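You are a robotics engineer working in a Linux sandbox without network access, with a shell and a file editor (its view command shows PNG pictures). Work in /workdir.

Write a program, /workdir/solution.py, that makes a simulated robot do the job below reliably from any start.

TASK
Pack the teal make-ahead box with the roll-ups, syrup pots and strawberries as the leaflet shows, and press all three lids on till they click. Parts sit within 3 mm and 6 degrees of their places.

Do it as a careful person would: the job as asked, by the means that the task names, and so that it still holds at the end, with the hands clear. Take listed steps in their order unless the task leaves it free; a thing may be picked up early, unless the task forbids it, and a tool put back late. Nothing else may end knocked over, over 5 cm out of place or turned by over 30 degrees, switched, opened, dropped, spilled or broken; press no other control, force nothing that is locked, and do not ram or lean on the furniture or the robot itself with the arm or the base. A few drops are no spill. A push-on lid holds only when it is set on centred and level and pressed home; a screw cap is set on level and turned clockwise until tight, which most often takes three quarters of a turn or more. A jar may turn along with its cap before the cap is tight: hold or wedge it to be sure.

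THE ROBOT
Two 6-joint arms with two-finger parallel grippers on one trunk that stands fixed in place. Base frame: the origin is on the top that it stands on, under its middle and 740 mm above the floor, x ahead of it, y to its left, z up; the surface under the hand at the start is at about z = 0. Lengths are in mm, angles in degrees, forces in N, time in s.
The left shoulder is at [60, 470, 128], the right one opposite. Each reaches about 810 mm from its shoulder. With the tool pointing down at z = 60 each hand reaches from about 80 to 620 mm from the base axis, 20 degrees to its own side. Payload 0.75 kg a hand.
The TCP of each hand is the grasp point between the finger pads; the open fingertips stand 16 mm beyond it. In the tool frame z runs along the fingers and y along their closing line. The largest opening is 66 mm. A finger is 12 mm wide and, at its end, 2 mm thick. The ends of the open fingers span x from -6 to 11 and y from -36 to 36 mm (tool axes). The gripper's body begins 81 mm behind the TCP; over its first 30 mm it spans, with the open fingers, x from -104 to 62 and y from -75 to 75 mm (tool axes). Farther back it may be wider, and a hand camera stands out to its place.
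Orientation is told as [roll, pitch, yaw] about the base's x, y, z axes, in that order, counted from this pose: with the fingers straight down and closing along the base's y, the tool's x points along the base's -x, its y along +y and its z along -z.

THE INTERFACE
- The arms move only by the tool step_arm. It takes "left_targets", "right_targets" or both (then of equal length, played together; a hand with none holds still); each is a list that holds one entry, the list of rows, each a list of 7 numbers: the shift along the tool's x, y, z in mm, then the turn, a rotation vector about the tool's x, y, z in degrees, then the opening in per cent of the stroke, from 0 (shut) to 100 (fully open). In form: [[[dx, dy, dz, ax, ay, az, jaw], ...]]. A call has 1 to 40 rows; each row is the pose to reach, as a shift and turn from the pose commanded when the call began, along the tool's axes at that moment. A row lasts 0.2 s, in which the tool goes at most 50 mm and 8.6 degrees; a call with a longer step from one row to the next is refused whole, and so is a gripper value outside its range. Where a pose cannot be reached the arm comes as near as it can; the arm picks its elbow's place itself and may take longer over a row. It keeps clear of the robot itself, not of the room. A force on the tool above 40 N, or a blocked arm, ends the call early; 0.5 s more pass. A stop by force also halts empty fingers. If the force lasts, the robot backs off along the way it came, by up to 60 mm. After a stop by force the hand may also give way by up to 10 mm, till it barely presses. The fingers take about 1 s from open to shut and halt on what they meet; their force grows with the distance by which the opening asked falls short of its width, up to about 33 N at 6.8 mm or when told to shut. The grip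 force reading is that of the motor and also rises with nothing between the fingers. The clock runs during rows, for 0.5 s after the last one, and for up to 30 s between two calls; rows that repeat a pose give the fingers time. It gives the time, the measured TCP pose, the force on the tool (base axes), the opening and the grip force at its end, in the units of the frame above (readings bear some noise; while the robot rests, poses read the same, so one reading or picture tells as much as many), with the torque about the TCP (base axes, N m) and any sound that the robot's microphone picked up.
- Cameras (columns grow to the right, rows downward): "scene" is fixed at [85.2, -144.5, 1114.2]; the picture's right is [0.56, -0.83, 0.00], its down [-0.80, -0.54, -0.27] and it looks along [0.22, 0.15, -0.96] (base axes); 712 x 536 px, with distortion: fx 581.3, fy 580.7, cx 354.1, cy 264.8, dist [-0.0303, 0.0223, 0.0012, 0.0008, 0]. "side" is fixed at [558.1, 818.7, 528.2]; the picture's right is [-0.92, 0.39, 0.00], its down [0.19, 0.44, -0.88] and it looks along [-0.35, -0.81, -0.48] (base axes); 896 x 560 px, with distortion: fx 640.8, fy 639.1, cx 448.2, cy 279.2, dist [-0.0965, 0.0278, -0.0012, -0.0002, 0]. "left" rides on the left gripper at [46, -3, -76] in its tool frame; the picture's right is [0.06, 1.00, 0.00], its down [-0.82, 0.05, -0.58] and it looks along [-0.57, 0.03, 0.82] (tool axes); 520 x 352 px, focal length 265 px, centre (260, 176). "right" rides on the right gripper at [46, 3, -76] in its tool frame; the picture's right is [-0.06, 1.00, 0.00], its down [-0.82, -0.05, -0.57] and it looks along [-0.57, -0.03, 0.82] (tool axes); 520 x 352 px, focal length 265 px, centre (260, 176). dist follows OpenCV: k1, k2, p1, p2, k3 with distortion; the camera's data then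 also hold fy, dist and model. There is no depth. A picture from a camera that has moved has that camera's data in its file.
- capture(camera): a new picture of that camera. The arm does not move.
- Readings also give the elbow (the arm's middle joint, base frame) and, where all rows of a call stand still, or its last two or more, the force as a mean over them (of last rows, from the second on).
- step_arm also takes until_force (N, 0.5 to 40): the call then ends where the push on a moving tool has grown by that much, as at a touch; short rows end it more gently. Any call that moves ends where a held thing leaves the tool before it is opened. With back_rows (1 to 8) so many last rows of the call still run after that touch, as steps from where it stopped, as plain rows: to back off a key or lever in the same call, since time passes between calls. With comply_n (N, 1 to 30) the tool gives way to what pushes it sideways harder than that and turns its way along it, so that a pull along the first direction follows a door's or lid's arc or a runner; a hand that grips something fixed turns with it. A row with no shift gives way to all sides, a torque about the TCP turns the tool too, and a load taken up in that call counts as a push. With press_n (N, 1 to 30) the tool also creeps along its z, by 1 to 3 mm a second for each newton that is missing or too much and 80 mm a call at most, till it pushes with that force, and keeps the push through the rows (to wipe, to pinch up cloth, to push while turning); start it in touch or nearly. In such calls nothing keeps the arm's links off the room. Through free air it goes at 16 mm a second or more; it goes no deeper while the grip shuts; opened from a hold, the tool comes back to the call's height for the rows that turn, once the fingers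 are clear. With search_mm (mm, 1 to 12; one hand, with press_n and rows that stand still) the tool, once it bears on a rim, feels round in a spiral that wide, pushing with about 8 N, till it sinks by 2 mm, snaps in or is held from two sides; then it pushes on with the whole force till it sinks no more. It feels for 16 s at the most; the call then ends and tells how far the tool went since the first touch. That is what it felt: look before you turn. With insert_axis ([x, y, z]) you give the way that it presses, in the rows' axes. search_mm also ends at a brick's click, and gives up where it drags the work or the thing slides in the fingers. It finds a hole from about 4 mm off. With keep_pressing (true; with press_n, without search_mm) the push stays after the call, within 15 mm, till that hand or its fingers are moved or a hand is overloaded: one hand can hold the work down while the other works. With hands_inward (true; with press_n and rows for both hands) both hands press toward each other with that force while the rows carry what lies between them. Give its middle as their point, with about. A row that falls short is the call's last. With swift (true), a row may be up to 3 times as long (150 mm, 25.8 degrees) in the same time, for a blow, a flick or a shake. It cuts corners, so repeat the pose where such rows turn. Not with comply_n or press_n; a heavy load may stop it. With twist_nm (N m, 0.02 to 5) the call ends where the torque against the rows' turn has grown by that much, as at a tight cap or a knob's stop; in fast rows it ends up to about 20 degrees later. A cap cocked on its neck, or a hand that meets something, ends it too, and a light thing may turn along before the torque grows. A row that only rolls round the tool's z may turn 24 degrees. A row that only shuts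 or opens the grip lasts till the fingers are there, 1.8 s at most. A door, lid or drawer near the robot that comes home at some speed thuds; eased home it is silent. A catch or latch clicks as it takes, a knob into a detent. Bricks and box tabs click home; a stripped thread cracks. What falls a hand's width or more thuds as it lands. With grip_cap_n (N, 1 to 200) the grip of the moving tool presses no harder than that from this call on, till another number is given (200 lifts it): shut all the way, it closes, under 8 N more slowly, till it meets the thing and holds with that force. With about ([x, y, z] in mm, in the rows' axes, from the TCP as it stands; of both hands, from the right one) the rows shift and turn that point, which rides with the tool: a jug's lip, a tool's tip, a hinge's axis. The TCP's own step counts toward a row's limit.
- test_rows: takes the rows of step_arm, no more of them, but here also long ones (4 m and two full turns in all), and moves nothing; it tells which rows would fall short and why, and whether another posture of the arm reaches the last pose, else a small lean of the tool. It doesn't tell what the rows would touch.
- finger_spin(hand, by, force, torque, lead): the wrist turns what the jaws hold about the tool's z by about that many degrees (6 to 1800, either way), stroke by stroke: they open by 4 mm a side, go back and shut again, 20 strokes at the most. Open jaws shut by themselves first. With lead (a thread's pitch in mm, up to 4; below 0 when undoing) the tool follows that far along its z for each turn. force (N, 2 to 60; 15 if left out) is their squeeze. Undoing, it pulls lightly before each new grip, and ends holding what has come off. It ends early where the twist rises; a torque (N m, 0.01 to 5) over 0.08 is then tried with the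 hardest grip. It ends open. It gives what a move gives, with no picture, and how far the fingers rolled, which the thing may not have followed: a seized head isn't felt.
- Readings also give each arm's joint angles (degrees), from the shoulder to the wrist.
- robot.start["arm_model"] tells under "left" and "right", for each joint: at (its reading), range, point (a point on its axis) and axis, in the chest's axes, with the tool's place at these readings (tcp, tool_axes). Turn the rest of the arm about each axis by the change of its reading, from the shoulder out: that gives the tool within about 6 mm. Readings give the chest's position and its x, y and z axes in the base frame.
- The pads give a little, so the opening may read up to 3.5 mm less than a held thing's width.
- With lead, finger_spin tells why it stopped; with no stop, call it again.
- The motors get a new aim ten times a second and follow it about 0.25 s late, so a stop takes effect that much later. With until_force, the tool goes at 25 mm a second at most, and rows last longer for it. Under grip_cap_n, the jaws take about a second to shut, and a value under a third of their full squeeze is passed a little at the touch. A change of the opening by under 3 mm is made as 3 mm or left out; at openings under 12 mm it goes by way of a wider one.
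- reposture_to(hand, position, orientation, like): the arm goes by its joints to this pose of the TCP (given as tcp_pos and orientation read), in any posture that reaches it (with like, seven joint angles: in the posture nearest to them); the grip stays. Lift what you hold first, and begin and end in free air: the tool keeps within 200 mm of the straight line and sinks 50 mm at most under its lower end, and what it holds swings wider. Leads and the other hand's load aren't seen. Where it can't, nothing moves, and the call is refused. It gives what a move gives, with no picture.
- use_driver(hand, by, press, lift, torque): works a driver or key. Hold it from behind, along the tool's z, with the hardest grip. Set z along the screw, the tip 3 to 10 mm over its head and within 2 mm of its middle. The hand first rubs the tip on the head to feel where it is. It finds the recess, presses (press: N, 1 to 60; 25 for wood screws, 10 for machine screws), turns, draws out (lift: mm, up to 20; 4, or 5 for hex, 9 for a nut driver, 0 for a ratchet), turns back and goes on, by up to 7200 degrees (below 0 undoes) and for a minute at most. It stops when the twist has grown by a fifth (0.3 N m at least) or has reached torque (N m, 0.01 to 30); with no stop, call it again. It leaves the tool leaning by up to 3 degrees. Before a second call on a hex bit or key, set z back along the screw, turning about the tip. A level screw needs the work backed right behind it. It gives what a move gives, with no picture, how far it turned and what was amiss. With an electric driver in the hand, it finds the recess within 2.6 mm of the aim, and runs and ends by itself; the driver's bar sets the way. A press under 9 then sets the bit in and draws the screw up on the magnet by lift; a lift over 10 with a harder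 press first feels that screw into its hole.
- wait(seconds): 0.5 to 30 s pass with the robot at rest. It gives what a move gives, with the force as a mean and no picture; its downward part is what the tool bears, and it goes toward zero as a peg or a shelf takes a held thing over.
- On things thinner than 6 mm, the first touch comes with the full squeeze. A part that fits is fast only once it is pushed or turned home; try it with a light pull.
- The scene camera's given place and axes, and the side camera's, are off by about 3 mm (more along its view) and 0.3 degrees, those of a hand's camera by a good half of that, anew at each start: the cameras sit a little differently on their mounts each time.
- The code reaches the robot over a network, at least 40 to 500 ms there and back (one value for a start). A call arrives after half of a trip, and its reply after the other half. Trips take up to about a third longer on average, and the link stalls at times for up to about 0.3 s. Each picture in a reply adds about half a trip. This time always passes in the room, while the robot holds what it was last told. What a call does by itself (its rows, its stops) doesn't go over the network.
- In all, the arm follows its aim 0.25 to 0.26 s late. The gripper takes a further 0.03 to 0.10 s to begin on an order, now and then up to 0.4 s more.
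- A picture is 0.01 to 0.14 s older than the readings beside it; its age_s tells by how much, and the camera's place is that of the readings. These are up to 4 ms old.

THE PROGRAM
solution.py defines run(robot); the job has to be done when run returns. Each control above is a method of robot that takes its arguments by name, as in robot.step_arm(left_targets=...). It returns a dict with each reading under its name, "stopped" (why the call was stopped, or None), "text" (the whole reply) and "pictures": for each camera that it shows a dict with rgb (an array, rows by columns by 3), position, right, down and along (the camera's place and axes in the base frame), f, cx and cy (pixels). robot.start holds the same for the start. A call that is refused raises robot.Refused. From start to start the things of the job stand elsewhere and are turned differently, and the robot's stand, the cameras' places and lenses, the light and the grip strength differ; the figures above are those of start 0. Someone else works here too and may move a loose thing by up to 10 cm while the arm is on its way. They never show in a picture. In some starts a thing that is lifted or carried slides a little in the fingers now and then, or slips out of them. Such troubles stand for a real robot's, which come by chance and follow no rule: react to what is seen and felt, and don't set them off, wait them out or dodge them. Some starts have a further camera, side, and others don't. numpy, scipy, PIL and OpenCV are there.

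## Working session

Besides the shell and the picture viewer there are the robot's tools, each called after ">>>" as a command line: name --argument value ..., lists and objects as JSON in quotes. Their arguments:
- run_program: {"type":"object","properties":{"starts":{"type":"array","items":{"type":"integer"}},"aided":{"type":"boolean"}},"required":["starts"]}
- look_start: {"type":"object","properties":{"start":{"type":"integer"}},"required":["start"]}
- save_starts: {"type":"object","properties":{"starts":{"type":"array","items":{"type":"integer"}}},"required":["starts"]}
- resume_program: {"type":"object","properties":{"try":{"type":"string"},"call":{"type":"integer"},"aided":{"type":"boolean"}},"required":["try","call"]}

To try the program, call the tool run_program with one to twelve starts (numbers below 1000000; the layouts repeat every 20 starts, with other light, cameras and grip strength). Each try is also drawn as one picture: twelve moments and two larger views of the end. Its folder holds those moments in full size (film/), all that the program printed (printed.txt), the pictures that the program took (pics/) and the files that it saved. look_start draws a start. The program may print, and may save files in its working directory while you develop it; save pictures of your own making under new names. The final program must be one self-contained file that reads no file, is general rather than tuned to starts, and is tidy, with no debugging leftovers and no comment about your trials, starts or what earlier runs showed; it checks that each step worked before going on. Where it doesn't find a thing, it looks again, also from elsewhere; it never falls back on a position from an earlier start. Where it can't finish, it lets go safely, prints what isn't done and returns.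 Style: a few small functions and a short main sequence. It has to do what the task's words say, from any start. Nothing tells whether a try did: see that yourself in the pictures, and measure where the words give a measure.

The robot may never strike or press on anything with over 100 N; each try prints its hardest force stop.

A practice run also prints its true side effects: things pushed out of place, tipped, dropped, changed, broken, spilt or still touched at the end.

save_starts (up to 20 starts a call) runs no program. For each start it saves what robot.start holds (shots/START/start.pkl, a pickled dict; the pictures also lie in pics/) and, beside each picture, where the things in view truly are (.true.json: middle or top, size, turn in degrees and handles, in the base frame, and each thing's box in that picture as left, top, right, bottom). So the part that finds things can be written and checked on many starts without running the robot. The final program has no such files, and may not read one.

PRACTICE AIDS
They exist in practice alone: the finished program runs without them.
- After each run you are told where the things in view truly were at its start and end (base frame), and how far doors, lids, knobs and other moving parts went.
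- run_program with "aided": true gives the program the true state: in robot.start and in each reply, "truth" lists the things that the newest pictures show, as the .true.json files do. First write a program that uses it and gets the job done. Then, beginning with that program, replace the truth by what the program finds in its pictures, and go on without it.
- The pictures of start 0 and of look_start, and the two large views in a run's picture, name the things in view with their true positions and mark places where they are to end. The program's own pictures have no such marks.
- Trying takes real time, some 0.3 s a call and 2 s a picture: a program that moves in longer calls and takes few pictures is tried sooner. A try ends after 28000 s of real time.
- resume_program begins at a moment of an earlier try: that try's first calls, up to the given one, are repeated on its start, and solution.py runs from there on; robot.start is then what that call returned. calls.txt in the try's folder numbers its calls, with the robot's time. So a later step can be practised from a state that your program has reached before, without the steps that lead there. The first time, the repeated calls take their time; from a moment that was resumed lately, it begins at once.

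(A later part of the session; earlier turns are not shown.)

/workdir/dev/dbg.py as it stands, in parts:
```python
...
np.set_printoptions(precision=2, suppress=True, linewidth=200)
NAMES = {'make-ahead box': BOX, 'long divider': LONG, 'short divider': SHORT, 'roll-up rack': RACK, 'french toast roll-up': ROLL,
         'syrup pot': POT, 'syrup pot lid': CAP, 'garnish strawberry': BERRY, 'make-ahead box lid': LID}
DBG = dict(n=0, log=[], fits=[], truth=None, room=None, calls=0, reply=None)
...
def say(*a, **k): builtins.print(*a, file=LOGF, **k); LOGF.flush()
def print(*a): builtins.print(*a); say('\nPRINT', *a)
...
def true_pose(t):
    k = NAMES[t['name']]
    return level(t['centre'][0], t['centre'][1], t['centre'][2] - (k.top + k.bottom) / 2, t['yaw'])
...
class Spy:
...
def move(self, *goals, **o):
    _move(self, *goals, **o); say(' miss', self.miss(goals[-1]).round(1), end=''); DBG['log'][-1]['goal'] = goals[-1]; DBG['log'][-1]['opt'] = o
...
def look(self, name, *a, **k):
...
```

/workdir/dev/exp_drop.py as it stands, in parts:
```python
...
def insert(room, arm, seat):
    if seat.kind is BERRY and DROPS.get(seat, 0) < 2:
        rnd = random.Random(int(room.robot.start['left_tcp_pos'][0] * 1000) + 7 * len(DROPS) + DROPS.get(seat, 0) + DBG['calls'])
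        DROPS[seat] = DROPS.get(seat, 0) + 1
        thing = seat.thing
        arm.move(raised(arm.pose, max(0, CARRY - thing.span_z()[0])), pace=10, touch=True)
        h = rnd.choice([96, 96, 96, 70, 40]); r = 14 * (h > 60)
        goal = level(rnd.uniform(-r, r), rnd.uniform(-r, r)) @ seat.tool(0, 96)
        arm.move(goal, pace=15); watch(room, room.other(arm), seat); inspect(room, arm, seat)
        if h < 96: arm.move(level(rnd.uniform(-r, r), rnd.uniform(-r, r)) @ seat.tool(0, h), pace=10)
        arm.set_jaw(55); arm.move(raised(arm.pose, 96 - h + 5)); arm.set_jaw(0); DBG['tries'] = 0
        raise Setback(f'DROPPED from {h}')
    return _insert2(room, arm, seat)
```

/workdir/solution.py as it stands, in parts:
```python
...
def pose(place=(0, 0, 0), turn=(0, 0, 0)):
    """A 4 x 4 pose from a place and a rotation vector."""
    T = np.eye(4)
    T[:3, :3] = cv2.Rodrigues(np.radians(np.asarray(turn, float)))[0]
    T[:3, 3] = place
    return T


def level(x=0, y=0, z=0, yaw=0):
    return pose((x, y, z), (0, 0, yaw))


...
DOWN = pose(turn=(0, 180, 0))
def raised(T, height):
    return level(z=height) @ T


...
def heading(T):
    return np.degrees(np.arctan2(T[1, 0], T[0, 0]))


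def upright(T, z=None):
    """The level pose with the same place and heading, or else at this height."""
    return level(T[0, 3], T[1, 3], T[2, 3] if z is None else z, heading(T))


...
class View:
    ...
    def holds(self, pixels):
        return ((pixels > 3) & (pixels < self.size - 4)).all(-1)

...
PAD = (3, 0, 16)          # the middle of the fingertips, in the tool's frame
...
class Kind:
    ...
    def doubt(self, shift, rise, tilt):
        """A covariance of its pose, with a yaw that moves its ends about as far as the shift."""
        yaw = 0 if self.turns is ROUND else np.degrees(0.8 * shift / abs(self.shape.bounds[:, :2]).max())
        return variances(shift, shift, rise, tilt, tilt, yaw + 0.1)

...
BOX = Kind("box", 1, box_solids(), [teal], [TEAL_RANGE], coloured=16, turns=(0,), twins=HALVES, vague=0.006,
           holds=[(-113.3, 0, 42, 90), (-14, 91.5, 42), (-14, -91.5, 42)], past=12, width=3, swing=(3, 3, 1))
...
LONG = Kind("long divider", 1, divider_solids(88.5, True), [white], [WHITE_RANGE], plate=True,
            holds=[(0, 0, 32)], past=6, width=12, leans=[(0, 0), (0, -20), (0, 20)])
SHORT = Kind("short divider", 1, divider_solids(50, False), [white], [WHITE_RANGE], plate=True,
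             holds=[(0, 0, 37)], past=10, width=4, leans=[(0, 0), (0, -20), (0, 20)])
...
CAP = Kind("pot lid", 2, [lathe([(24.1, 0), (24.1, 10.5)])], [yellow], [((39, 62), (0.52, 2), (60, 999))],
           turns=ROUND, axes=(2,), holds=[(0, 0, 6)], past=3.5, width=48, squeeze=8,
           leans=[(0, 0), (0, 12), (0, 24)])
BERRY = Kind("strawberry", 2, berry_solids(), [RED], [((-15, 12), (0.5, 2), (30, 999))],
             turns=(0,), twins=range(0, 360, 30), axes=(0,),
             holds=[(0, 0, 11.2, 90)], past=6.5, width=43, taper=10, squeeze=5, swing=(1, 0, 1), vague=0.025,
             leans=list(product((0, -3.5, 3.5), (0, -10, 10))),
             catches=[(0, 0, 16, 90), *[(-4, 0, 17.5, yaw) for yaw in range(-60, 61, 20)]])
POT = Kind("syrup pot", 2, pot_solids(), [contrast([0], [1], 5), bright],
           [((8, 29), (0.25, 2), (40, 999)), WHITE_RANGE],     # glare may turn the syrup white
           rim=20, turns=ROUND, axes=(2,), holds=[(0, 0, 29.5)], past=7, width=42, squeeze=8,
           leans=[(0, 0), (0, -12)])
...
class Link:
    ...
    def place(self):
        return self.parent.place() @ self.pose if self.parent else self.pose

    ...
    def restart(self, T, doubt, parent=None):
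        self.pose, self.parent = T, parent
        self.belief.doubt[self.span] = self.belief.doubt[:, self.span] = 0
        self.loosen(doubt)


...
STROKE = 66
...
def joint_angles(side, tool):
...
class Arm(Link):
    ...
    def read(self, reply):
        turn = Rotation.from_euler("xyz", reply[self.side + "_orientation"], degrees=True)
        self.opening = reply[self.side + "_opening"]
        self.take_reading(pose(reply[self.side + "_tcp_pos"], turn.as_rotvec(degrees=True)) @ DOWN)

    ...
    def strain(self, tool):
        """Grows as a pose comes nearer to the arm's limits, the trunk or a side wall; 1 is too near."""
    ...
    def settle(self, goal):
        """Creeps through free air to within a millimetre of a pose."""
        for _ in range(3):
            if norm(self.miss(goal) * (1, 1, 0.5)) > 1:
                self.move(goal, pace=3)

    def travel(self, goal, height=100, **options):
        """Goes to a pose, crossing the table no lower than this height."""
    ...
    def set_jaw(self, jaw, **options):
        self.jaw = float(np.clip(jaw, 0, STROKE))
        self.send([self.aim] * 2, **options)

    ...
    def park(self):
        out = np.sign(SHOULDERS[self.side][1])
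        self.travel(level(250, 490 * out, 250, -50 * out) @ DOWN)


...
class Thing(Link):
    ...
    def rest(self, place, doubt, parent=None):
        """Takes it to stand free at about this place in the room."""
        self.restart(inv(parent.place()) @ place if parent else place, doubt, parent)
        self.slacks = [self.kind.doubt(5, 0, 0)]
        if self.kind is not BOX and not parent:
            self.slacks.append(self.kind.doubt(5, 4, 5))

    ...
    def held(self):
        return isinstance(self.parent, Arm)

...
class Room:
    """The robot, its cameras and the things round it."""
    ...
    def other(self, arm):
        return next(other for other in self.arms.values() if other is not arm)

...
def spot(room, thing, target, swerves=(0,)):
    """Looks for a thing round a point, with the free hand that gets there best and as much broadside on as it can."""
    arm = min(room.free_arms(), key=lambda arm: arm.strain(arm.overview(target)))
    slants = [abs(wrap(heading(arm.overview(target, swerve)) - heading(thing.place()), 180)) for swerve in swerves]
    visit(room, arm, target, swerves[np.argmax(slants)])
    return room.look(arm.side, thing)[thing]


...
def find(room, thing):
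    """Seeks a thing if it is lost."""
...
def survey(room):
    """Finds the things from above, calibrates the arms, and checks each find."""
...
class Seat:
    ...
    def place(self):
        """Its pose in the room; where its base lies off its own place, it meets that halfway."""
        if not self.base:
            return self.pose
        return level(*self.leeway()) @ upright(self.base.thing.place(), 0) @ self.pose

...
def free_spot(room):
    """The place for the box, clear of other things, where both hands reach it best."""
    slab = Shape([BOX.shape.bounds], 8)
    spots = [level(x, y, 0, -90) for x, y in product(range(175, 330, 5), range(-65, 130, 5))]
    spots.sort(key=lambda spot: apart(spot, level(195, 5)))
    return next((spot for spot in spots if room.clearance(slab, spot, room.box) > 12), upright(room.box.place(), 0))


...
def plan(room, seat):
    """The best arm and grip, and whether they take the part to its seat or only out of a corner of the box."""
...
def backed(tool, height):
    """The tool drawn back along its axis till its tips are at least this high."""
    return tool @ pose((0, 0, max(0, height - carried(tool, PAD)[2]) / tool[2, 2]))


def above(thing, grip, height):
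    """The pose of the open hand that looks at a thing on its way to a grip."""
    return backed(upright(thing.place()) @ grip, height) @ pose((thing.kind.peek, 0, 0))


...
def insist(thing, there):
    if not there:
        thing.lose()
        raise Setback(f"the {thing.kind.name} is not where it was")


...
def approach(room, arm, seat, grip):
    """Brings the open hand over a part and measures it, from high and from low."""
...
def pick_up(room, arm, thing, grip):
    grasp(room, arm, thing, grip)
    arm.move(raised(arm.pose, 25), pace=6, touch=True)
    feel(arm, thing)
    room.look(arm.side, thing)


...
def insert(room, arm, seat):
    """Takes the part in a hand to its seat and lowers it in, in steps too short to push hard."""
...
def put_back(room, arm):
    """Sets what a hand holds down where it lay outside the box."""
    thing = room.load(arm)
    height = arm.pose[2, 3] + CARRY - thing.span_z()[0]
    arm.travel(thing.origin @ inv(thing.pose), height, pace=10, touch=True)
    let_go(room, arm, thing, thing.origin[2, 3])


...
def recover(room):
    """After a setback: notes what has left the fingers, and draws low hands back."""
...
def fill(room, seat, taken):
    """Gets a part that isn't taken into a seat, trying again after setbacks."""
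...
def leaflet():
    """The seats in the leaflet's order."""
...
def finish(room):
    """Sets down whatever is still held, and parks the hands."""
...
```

```bash
cd /workdir; cat > dev/exp_rel.py <<'E'


VAR = dict(step=None)
_open_up = open_up
def open_up(arm, jaw):
    if VAR['step']:
        arm.set_jaw(arm.opening + VAR['step']); VAR['o'] = arm.opening
        arm.move(arm.pose @ pose((0, 0, -13)), pace=4, touch=True)
    else:
        _open_up(arm, jaw)


def true_berry(thing):
    c = [t for t in DBG['truth'] or [] if t['name'] == 'garnish strawberry']
    return min(c, key=lambda t: norm(t['centre'] - thing.place()[:3, 3]))


def undo(room, seat, home):
    """truth-based righting on the tray"""
    b = seat.thing; sign = -1
    for k in range(5):
        find(room, b); arm, grip, _ = plan(room, seat)
        grip = min([level(*BERRY.holds[0]) @ level(yaw=s) @ DOWN @ pose((-PAD[0], 0, BERRY.past - PAD[2])) for s in (0, 180)], key=lambda g: abs(joint_angles(arm.side, upright(b.place()) @ g)[5]))
        if k == 0 and true_berry(b)['tilt'] < 4: return True
        approach(room, arm, seat, grip); t = true_berry(b)
        if t['tilt'] < 4: return True
        if t['tilt'] > 50: return False
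        if abs(t['tilt'] - 29) < 2: phi = 29
        else: phi = sign * t['tilt']
        P = level(*b.place()[:3, 3], t['yaw'])
        pick = P @ pose((0, 0, 8)) @ pose(turn=(-phi / 2, 0, 0)) @ pose((0, 0, -8)) @ grip
        arm.set_jaw(56); arm.move(backed(pick, 40), pace=10); arm.move(pick, pace=5); arm.settle(pick)
        arm.set_jaw(0, grip_cap_n=5); rel = inv(P) @ arm.pose
        arm.move(raised(arm.pose, 8), pace=4, touch=True)
        goal = home @ pose((0, 0, 16)) @ pose(turn=(phi, 0, 0)) @ pose((0, 0, -15))
        arm.move(raised(goal @ rel, 7), pace=4); arm.move(goal @ rel, pace=2, touch=True)
        arm.set_jaw(47); b.rest(home, BERRY.doubt(2, .5, .5)); arm.move(backed(arm.pose, 80), pace=8)
        room.look(arm.side, b); t2 = true_berry(b); say('\nUNDO', t['tilt'], phi, t2['tilt'])
        if t2['tilt'] > t['tilt'] + 5: sign = -sign
    return False


def run(robot):
    import random
    try:
        robot = Spy(robot); room = Room(robot); seats = leaflet(); survey(room); seats[0].pose = free_spot(room)
        for seat in seats:
            if seat.kind in (BOX, LONG, SHORT, POT, CAP): fill(room, seat, [o.thing for o in seats])
        S = [s for s in seats if s.kind is BERRY]; B = [t for t in room.things if t.kind is BERRY]
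        for s, b in zip(S, B): s.thing = b; s.home = upright(b.place()); s.y = s.pose[1, 3]
        rnd = random.Random(int(robot.start['left_tcp_pos'][0] * 1000)); t0 = time.time(); n = 0
        trials = TRIALS(); rnd.shuffle(trials)
        while trials and S and time.time() - t0 < LIMIT:
            DBG['log'].clear(); n += 1; seat = S[n % len(S)]; b = seat.thing
            try:
                VAR['step'] = None; BERRY.holds = [(0, 0, 11.2, 90)]
                if b.held(): put_back(room, b.parent)
                find(room, room.box); find(room, b)
                if b.parent:
                    arm, grip, _ = plan(room, seat); approach(room, arm, seat, grip)
                    pick_up(room, arm, b, raised(grip, 5)); b.origin = seat.home @ pose(turn=(-3, 0, 0)); put_back(room, arm); room.look(arm.side, b)
                else: spot(room, b, b.place()[:3, 3])
                if not undo(room, seat, seat.home): S.remove(seat); print('gave up on a berry'); continue
                up, drop, step, lean = v = trials.pop()
                BERRY.holds = [(0, 0, 11.2 + up, 90)]; seat.drop = drop; seat.pose = level(36.1, seat.y, 4, 90) @ pose(turn=(lean, 0, 0)); seat.tries = 0
                arm, grip, _ = plan(room, seat); approach(room, arm, seat, grip); pick_up(room, arm, b, grip)
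                VAR['step'] = step; insert(room, arm, seat); VAR['step'] = None
                room.look(arm.side, room.box, b); t = true_berry(b)
                box = [true_pose(x) for x in DBG['truth'] if x['name'] == 'make-ahead box'][0]; T = inv(box) @ true_pose(t)
                print('RES', *v, arm.side, round(seat.y), 'true %.1f %.1f %.0f tilt %s' % (T[0, 3] - 36.1, T[1, 3] - seat.y, heading(T) - 90, t['tilt']))
            except Setback as e:
                print('Setback', e); VAR['step'] = None; recover(room)
        finish(room)
    except Exception: print(traceback.format_exc())
E
cat > dev/exp_t.py <<'E'
LIMIT = 2400
def TRIALS(): return [(up, drop, step, lean) for up, drop in ((0, 2), (0, 3.6), (3, 0.6), (3, 2)) for step in (3.2, None) for lean in (0, -4)] * 2
E
cat dev/src/*.py dev/dbg.py dev/exp_rel.py dev/exp_t.py | sed 's/^LIMIT = 2400/LIMIT = 300/' > solution.py
```

```text
(no output)
```

>>> run_program --starts '[0,2]' --aided true

```text
start 0: the program ran to its end; ended at 1016 s after 498 calls; force stops 0; side effects: none; picture: runs/051_start0/film.png
truly, at the start (base frame, mm): make-ahead box middle [344.0, -11.0, 28.0], turned -83.0 degrees; long divider middle [283.0, -260.0, 27.0], turned -90.0 degrees; short divider middle [243.0, -225.0, 27.0], turned -90.0 degrees; roll-up rack middle [395.0, 359.0, 24.0], turned 87.0 degrees; french toast roll-up middle [484.0, 225.0, 22.0], turned -90.0 degrees; french toast roll-up middle [428.0, 225.0, 22.0], turned -90.0 degrees; french toast roll-up middle [372.0, 225.0, 22.0], turned -90.0 degrees; french toast roll-up middle [316.0, 225.0, 22.0], turned -90.0 degrees; syrup pot middle [260.0, 410.0, 21.0], turned -90.0 degrees; garnish strawberry middle [253.0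, 260.0, 21.0], turned -90.0 degrees; syrup pot middle [260.0, 335.0, 21.0], turned -90.0 degrees; garnish strawberry middle [253.0, 185.0, 21.0], turned -90.0 degrees; syrup pot lid middle [132.0, -285.0, 5.0], turned 85.0 degrees; syrup pot lid middle [264.0, -447.0, 9.0], turned -79.0 degrees; make-ahead box lid middle [415.0, -315.0, 18.0], turned -90.0 degrees; make-ahead box leaflet middle [630.0, -10.0, 133.0], turned -90.0 degrees
truly, at the end (base frame, mm): make-ahead box middle [186.0, 8.0, 28.0], turned -90.0 degrees; long divider middle [186.0, 0.0, 27.0], turned 0.0 degrees; short divider middle [186.0, -53.0, 27.0], turned -90.0 degrees; roll-up rack middle [395.0, 359.0, 24.0], turned 87.0 degrees; french toast roll-up middle [484.0, 225.0, 22.0], turned -90.0 degrees; french toast roll-up middle [428.0, 225.0, 22.0], turned -90.0 degrees; french toast roll-up middle [372.0, 225.0, 22.0], turned -90.0 degrees; french toast roll-up middle [316.0, 225.0, 22.0], turned -90.0 degrees; syrup pot middle [140.0, -77.0, 21.0], turned -140.0 degrees; garnish strawberry middle [136.0, -17.0, 20.0], turned 20.0 degrees; syrup pot middle [234.0, -75.0, 21.0], turned -60.0 degrees; garnish strawberry middle [155.0, -38.0, 31.0], turned -26.0 degrees; syrup pot lid middle [234.0, -75.0, 36.0], turned 84.0 degrees; syrup pot lid middle [140.0, -77.0, 36.0], turned -39.0 degrees; make-ahead box lid middle [415.0, -315.0, 18.0], turned -90.0 degrees; box lid tray middle [365.0, -315.0, 8.0], turned -90.0 degrees
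RES 0 2 3.2 -4 left -47 true 0.1 0.4 -2 tilt 0
Setback stopped in row 4 (left hand): the held thing left the tool; the commanded pose is now the measured one
Setback stopped in row 4 (right hand): the held thing left the tool; the commanded pose is now the measured one
Setback stopped in row 4 (left hand): the held thing left the tool; the commanded pose is now the measured one
Setback stopped in row 14 (left hand): the held thing left the tool; the commanded pose is now the measured one
Setback the fingers do not get round the strawberry
Setback stopped in row 4 (left hand): the held thing left the tool; the commanded pose is now the measured one
Setback the strawberry is not where it was
Setback the strawberry is not where it was

start 2: the program ran to its end; ended at 1104 s after 514 calls; force stops 0; side effects: none; picture: runs/051_start2/film.png
truly, at the start (base frame, mm): make-ahead box middle [314.0, 85.0, 28.0], turned -93.0 degrees; long divider middle [283.0, -160.0, 27.0], turned -90.0 degrees; short divider middle [243.0, -125.0, 27.0], turned -90.0 degrees; roll-up rack middle [400.0, 489.0, 24.0], turned -90.0 degrees; french toast roll-up middle [474.0, 334.0, 22.0], turned -90.0 degrees; french toast roll-up middle [418.0, 334.0, 22.0], turned -90.0 degrees; french toast roll-up middle [362.0, 334.0, 22.0], turned -90.0 degrees; french toast roll-up middle [306.0, 334.0, 22.0], turned -90.0 degrees; syrup pot middle [250.0, 519.0, 21.0], turned -90.0 degrees; garnish strawberry middle [244.0, 369.0, 21.0], turned -90.0 degrees; syrup pot middle [266.0, 442.0, 21.0], turned -26.0 degrees; garnish strawberry middle [244.0, 294.0, 21.0], turned -90.0 degrees; syrup pot lid middle [104.0, -283.0, 5.0], turned -76.0 degrees; syrup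 pot lid middle [255.0, -325.0, 9.0], turned -90.0 degrees; make-ahead box lid middle [411.0, -180.0, 18.0], turned 89.0 degrees; box lid tray middle [365.0, -215.0, 8.0], turned -90.0 degrees
truly, at the end (base frame, mm): make-ahead box middle [190.0, 79.0, 28.0], turned -90.0 degrees; long divider middle [190.0, 72.0, 27.0], turned -180.0 degrees; short divider middle [191.0, 20.0, 27.0], turned -90.0 degrees; roll-up rack middle [400.0, 489.0, 24.0], turned -90.0 degrees; french toast roll-up middle [474.0, 334.0, 22.0], turned -90.0 degrees; french toast roll-up middle [418.0, 334.0, 22.0], turned -90.0 degrees; french toast roll-up middle [362.0, 334.0, 22.0], turned -90.0 degrees; french toast roll-up middle [306.0, 334.0, 22.0], turned -90.0 degrees; syrup pot middle [144.0, -3.0, 21.0], turned 163.0 degrees; garnish strawberry middle [144.0, 43.0, 20.0], turned -1.0 degrees; syrup pot middle [238.0, -3.0, 21.0], turned -67.0 degrees; garnish strawberry middle [239.0, 42.0, 20.0], turned 1.0 degrees; syrup pot lid middle [238.0, -3.0, 36.0], turned -46.0 degrees; syrup pot lid middle [144.0, -3.0, 35.0], turned -45.0 degrees; make-ahead box lid middle [411.0, -180.0, 18.0], turned 89.0 degrees; roll-up tray middle [356.0, 404.0, 9.0], turned -90.0 degrees
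RES 3 0.6 None -4 left -47 true -1.1 0.0 -1 tilt 0
RES 0 2 None 0 left 47 true -6.1 -4.0 6 tilt 29
RES 0 3.6 None -4 left -47 true 1.9 0.0 0 tilt 0
RES 0 3.6 None 0 left 47 true 1.9 1.0 1 tilt 0
RES 3 2 None 0 left -47 true -0.1 1.0 -1 tilt 0
```

```bash
cd /workdir; awk '/^PRINT RES/{c=1} c' runs/051_start0/trace.txt | cut -c1-200 | head -60
```

```text
PRINT RES 0 2 3.2 -4 left -47 true 0.1 0.4 -2 tilt 0

  #307 t=588 l (249.3 489.2 249.6 | 129.9 tilt 0.2) o42.2 F[-0.3, -0.2, -1.1] g0.1    miss [-0.7 -0.8 -0.4]
  #308 t=591 r (215.5 22.5 165.3 | -107.4 tilt 26.9) o66.0 F[-1.0, -3.7, -1.0] g0.0    miss [ 0.3 -0.1  0.4]
LOOK 121 #309 right 0.4s: box ERR(8.8 -0.9 -0.3|-0.9); rack ERR(11.7 -0.2 1.1|-0.1); roll-up ERR(10.4 0.2 0.8|-0.2); roll-up ERR(10.7 -0.3 0.9|-0.3); roll-up ERR(10.6 0.0 0.9|-0.1); strawberry <0.92/0
-- approach strawberry left
  #310 t=596 r (315.3 -224.7 210.5 | -70.1 tilt 32.2) o66.0 F[2.7, 1.3, -0.1] g0.1    miss [ 0.1 -0.6 -0.8]
  #311 t=601 l (294.5 194.0 140.2 | 1.4 tilt 3.7) o66.0 F[-2.0, 2.5, -0.9] g0.1    miss [-0.4  0.5  1. ]
LOOK 122 #312 left 0.3s: box ERR(8.8 -0.9 -0.3|-0.9); rack ERR(11.7 -0.2 1.1|-0.1); roll-up ERR(10.4 0.2 0.8|-0.2); long divider ERR(9.4 -0.3 -0.0|-0.9); strawberry <0.97/0.97/1 0.99/0.99/0> ERR(10.1 
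  #313 t=603 l (259.1 188.9 94.9 | 1.3 tilt 3.4) o66.0 F[0.2, -0.6, 1.4] g0.0    miss [-0.9 -1.  -1. ]
LOOK 123 #314 left 0.2s: box ERR(8.8 -0.8 -0.3|-0.9); long divider ERR(9.4 -0.2 -0.0|-0.9); strawberry <0.99/0.99/1 0.99/0.99/0> ERR(10.2 0.3 0.0|1.2)
-- grasp strawberry left
  #315 t=606 l (259.0 189.3 93.7 | 1.6 tilt 3.4) o59.8 F[1.3, -0.2, 1.1] g0.0   
  #316 t=608 l (260.0 188.4 58.4 | 1.4 tilt 3.4) o59.8 F[0.2, -0.7, 0.9] g0.1 {'until_force': 15}   miss [-0.1  0.8 -0.8]
LOOK 124 #317 left 0.2s: box ?? <0.46/0.49/0>; strawberry <0.94/0.94/1 0.95/0.95/1> ERR(10.2 0.3 0.0|1.0)
  #318 t=611 l (260.0 186.3 28.9 | 1.1 tilt 3.7) o59.8 F[0.3, -0.6, 1.2] g0.1 {'until_force': 15}   miss [-0.1  0.5 -0.1]
  #319 t=613 l (258.5 186.5 27.1 | 0.8 tilt 3.4) o40.5 F[-0.4, -0.1, 0.8] g4.3 {'grip_cap_n': 5}  
  #320 t=615 l (258.5 185.4 44.3 | 0.7 tilt 3.7) o28.9 F[0.6, -0.1, -2.0] g0.1  stopped in row 4 (left hand): the held thing left the tool; the commanded pose is now the measured one ['stopped in row 
PRINT Setback stopped in row 4 (left hand): the held thing left the tool; the commanded pose is now the measured one

-- recover
  #321 t=616 l (258.9 185.6 44.6 | 0.7 tilt 3.7) o21.4 F[0.0, 0.0, 3.5] g5.8   
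  #322 t=617 l (258.9 185.6 44.5 | 0.8 tilt 3.8) o30.3 F[0.4, -1.1, 1.3] g0.1   
  #323 t=619 l (260.2 190.2 107.6 | 0.8 tilt 3.1) o30.3 F[0.0, -0.2, -1.5] g0.0   
  #324 t=622 l (266.4 191.1 177.7 | 1.3 tilt 3.0) o30.3 F[-0.2, 0.7, -2.0] g0.0   
-- approach strawberry right
  #325 t=627 l (222.3 164.6 210.7 | 70.2 tilt 31.8) o66.0 F[2.8, -2.5, 0.2] g0.0    miss [ 1.2  1.4 -1. ]
  #326 t=630 r (148.4 -60.9 135.1 | -90.3 tilt 0.3) o66.0 F[-2.1, -2.7, -1.3] g0.2    miss [ 0.1  1.  -3. ]
LOOK 125 #327 right 0.6s: box <0.96/0.87/1 0.96/0.86/0> ERR(8.7 -0.7 -0.3|-0.8); rack ERR(11.7 -0.1 1.1|-0.1); roll-up ERR(10.4 0.2 0.8|-0.2); pot lid ERR(8.6 -0.3 0.6|0.0); pot lid ERR(9.0 -1.4 0.7|0
  #328 t=632 r (149.2 -26.8 95.3 | -90.5 tilt 0.2) o66.0 F[-0.1, -3.6, -0.5] g0.2    miss [ 0.6  0.1 -0.7]
LOOK 126 #329 right 0.5s: box <0.87/0.82/2 0.87/0.85/2> ERR(8.7 -0.6 -0.3|-0.8); rack ERR(11.7 -0.1 1.1|-0.1); pot lid ERR(8.6 -0.3 0.6|0.0); pot lid ERR(9.0 -1.3 0.7|0.0); long divider ERR(9.3 -0.0 -
LOOK 127 #330 left 0.5s: box <0.97/0.87/1 0.98/0.88/0> ERR(8.7 -0.6 -0.3|-0.8); pot lid ERR(8.6 -0.3 0.6|0.0); pot lid ERR(9.1 -1.3 0.7|0.0); strawberry ERR(8.5 -0.1 -0.3|1.0); long divider ERR(9.3 0.
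-- grasp strawberry right
  #331 t=636 r (149.6 -24.5 95.6 | -90.6 tilt 0.4) o47.9 F[-0.4, -1.5, 0.5] g0.1   
  #332 t=639 r (148.6 -26.9 56.0 | -90.0 tilt 0.2) o47.9 F[-1.2, -1.5, 0.2] g0.1 {'until_force': 15}   miss [ 0.1  0.2 -1.9]
LOOK 128 #333 right 0.3s: box ERR(8.7 -0.6 -0.3|-0.8); pot lid ERR(8.6 -0.4 0.6|0.0); pot lid ERR(9.1 -1.3 0.7|0.0); long divider ERR(9.3 0.0 -0.0|-0.8); short divider ERR(8.9 -0.2 -0.0|0.2); strawber
  #334 t=642 r (149.5 -26.1 32.1 | -90.1 tilt 0.1) o47.9 F[-0.6, 0.5, 2.8] g0.0 {'until_force': 15}   miss [1.1 1.  2.6]
  #335 t=643 r (149.1 -27.0 29.9 | -90.2 tilt 0.2) o40.1 F[0.8, -0.3, 2.8] g3.1 {'grip_cap_n': 5}  
  #336 t=645 r (149.3 -26.2 49.1 | -90.2 tilt 0.2) o29.2 F[0.4, 0.7, -2.3] g0.1  stopped in row 4 (right hand): the held thing left the tool; the commanded pose is now the measured one ['stopped in ro
PRINT Setback stopped in row 4 (right hand): the held thing left the tool; the commanded pose is now the measured one

-- recover
  #337 t=646 r (145.7 -25.7 49.7 | -90.1 tilt 0.2) o12.6 F[-1.7, -0.1, 1.7] g0.9   
  #338 t=648 r (147.4 -25.8 50.2 | -90.0 tilt 0.2) o21.8 F[0.3, -0.5, 1.1] g0.0   
  #339 t=650 r (148.1 -26.8 107.6 | -90.1 tilt 1.3) o21.8 F[0.4, 0.5, -1.0] g0.0   
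  #340 t=652 r (148.7 -23.2 178.9 | -90.1 tilt 1.2) o21.8 F[0.9, 0.4, -1.9] g0.0   
  #341 t=656 l (251.9 488.9 249.3 | 129.9 tilt 0.4) o66.0 F[1.0, 0.0, 1.5] g0.0    miss [ 1.9 -1.1 -0.7]
  #342 t=659 r (216.7 23.1 169.4 | -107.4 tilt 27.3) o66.0 F[0.7, 4.1, 0.9] g0.1    miss [ 1.2  0.8 -0.1]
LOOK 129 #343 right 1.4s: box ERR(8.6 -0.5 -0.3|-0.8); rack ERR(11.7 -0.2 1.1|-0.1); roll-up ERR(10.4 0.2 0.8|-0.2); roll-up ERR(10.7 -0.3 0.9|-0.3); roll-up ERR(10.6 0.0 0.9|-0.2); strawberry d[-1.3 
  #344 t=662 r (184.8 27.8 167.4 | -117.0 tilt 27.3) o66.0 F[0.1, 1.7, 1.0] g0.1    miss [-0.8  0.6  2.1]
LOOK 130 #345 right 1.3s: box ERR(8.5 -0.5 -0.4|-0.8); rack ERR(11.7 -0.1 1.1|-0.1); roll-up ERR(11.1 -0.7 0.7|-0.3); roll-up ERR(10.4 0.2 0.8|-0.2); roll-up ERR(10.7 -0.3 1.0|-0.3); roll-up ERR(10.6 
  #346 t=665 r (214.4 16.4 164.9 | -107.6 tilt 27.0) o66.0 F[0.7, 3.5, -1.0] g0.0    miss [ 1.1  0.1 -0.4]
LOOK 131 #347 right 0.4s: box ERR(8.5 -0.5 -0.4|-0.8); rack ERR(11.8 -0.1 1.1|-0.1); roll-up ERR(10.4 0.2 0.8|-0.2); roll-up ERR(10.7 -0.3 1.0|-0.3); roll-up ERR(10.6 0.0 0.9|-0.2); strawberry <0.91/0
-- approach strawberry left
  #348 t=670 r (315.1 -223.7 213.2 | -69.9 tilt 31.8) o66.0 F[3.0, 1.6, 0.2] g0.1    miss [ 0.2 -0.1  1.9]
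  #349 t=675 l (292.8 190.0 139.4 | 7.3 tilt 3.7) o66.0 F[-1.4, 1.5, -0.3] g0.0    miss [ 0.9 -0.7 -0.3]
LOOK 132 #350 left 0.3s: box ERR(8.5 -0.5 -0.3|-0.8); roll-up ERR(10.4 0.3 0.9|-0.2); strawberry <0.98/0.98/1 0.99/0.99/0> ERR(10.3 -0.3 0.4|0.8)
  #351 t=677 l (258.0 184.6 95.9 | 6.8 tilt 3.2) o66.0 F[0.6, 0.4, 1.5] g0.1    miss [ 0.3  0.6 -0.1]
LOOK 133 #352 left 0.3s: box ERR(8.5 -0.5 -0.3|-0.8); long divider ERR(9.1 0.1 -0.0|-0.8); strawberry <0.98/0.98/0 0.98/0.98/0> ERR(10.4 -0.2 0.4|0.5)
-- grasp strawberry left
```

```bash
cd /workdir; python3 - <<'E'
s=open('dev/exp_rel.py').read()
s=s.replace('''        for seat in seats:
            if seat.kind in (BOX, LONG, SHORT, POT, CAP): fill(room, seat, [o.thing for o in seats])
''','''        fill(room, seats[0], []); fakes = []
        for seat in seats:
            if seat.kind in (LONG, SHORT, POT, CAP):
                f = Thing(room.belief, seat.kind); f.restart(seat.base.pose @ seat.pose if seat.kind is CAP else seat.pose, np.zeros((6, 6)), room.box); f.fake = True; fakes.append(f)
        room.things += fakes
        def faking(on):
            for f in fakes: f.known = on
''')
s=s.replace('''                if b.parent:
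                    arm, grip, _ = plan(room, seat); approach(room, arm, seat, grip)
                    pick_up(room, arm, b, raised(grip, 5)); b.origin''','''                if b.parent:
                    arm = room.arms['left']; grips = [level(-4, 0, 14.5, s) @ DOWN @ pose((-PAD[0], 0, 4 - PAD[2])) for s in (0, 180)]
                    grip = min(grips, key=lambda g: max(arm.strain(upright(b.place()) @ g), arm.strain(seat.home @ g)))
                    room.other(arm).park(); arm.jaw = STROKE; arm.travel(above(b, grip, 80)); insist(b, room.look(arm.side, room.box, b)[b] is not False)
                    pick_up(room, arm, b, grip); b.origin''')
s=s.replace("b.origin = seat.home @ pose(turn=(-3, 0, 0))","b.origin = raised(seat.home, 0.5)")
s=s.replace("VAR['step'] = None; BERRY.holds = [(0, 0, 11.2, 90)]","VAR['step'] = None; faking(False); BERRY.holds = [(0, 0, 11.2, 90)]")
s=s.replace("                up, drop, step, lean = v = trials.pop()\n","                up, drop, step, lean = v = trials.pop(); faking(True)\n")
s=s.replace("else: spot(room, b, b.place()[:3, 3])","else: room.look('left', b)")
s=s.replace("if k == 0 and true_berry(b)['tilt'] < 4: return True","if k == 0 and any(t['name'] == 'garnish strawberry' and norm(t['centre'] - b.place()[:3, 3]) < 30 for t in DBG['truth']) and true_berry(b)['tilt'] < 4: return True")
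s=s.replace("def true_berry","""_measure2 = Room.measure
Room.measure = lambda self, shot, thing, slacks=(): None if getattr(thing, 'fake', 0) else _measure2(self, shot, thing, slacks)


def true_berry""",1)
s=s.replace("t0 = time.time(); n = 0","t0 = time.time(); n = 0; start = DBG['calls']")
s=s.replace("time.time() - t0 < LIMIT","DBG['calls'] - start < LIMIT")
s=s.replace("print('RES',","say('\\nRES',").replace("print('Setback', e); VAR","say('\\nSetback', e); VAR")
open('dev/exp_rel.py','w').write(s)
E
cat > dev/exp_t.py <<'E'
LIMIT = 700
def TRIALS(): return [(0, drop, step, lean) for drop in (2, 3.6, 5.2) for step in (3.2, None) for lean in (0, -4)] * 4
E
cat dev/src/*.py dev/dbg.py dev/exp_rel.py dev/exp_t.py > solution.py; cd w; python3 -c "import sys; sys.path.insert(0,'..'); import solution"
```

```text
(no output)
```

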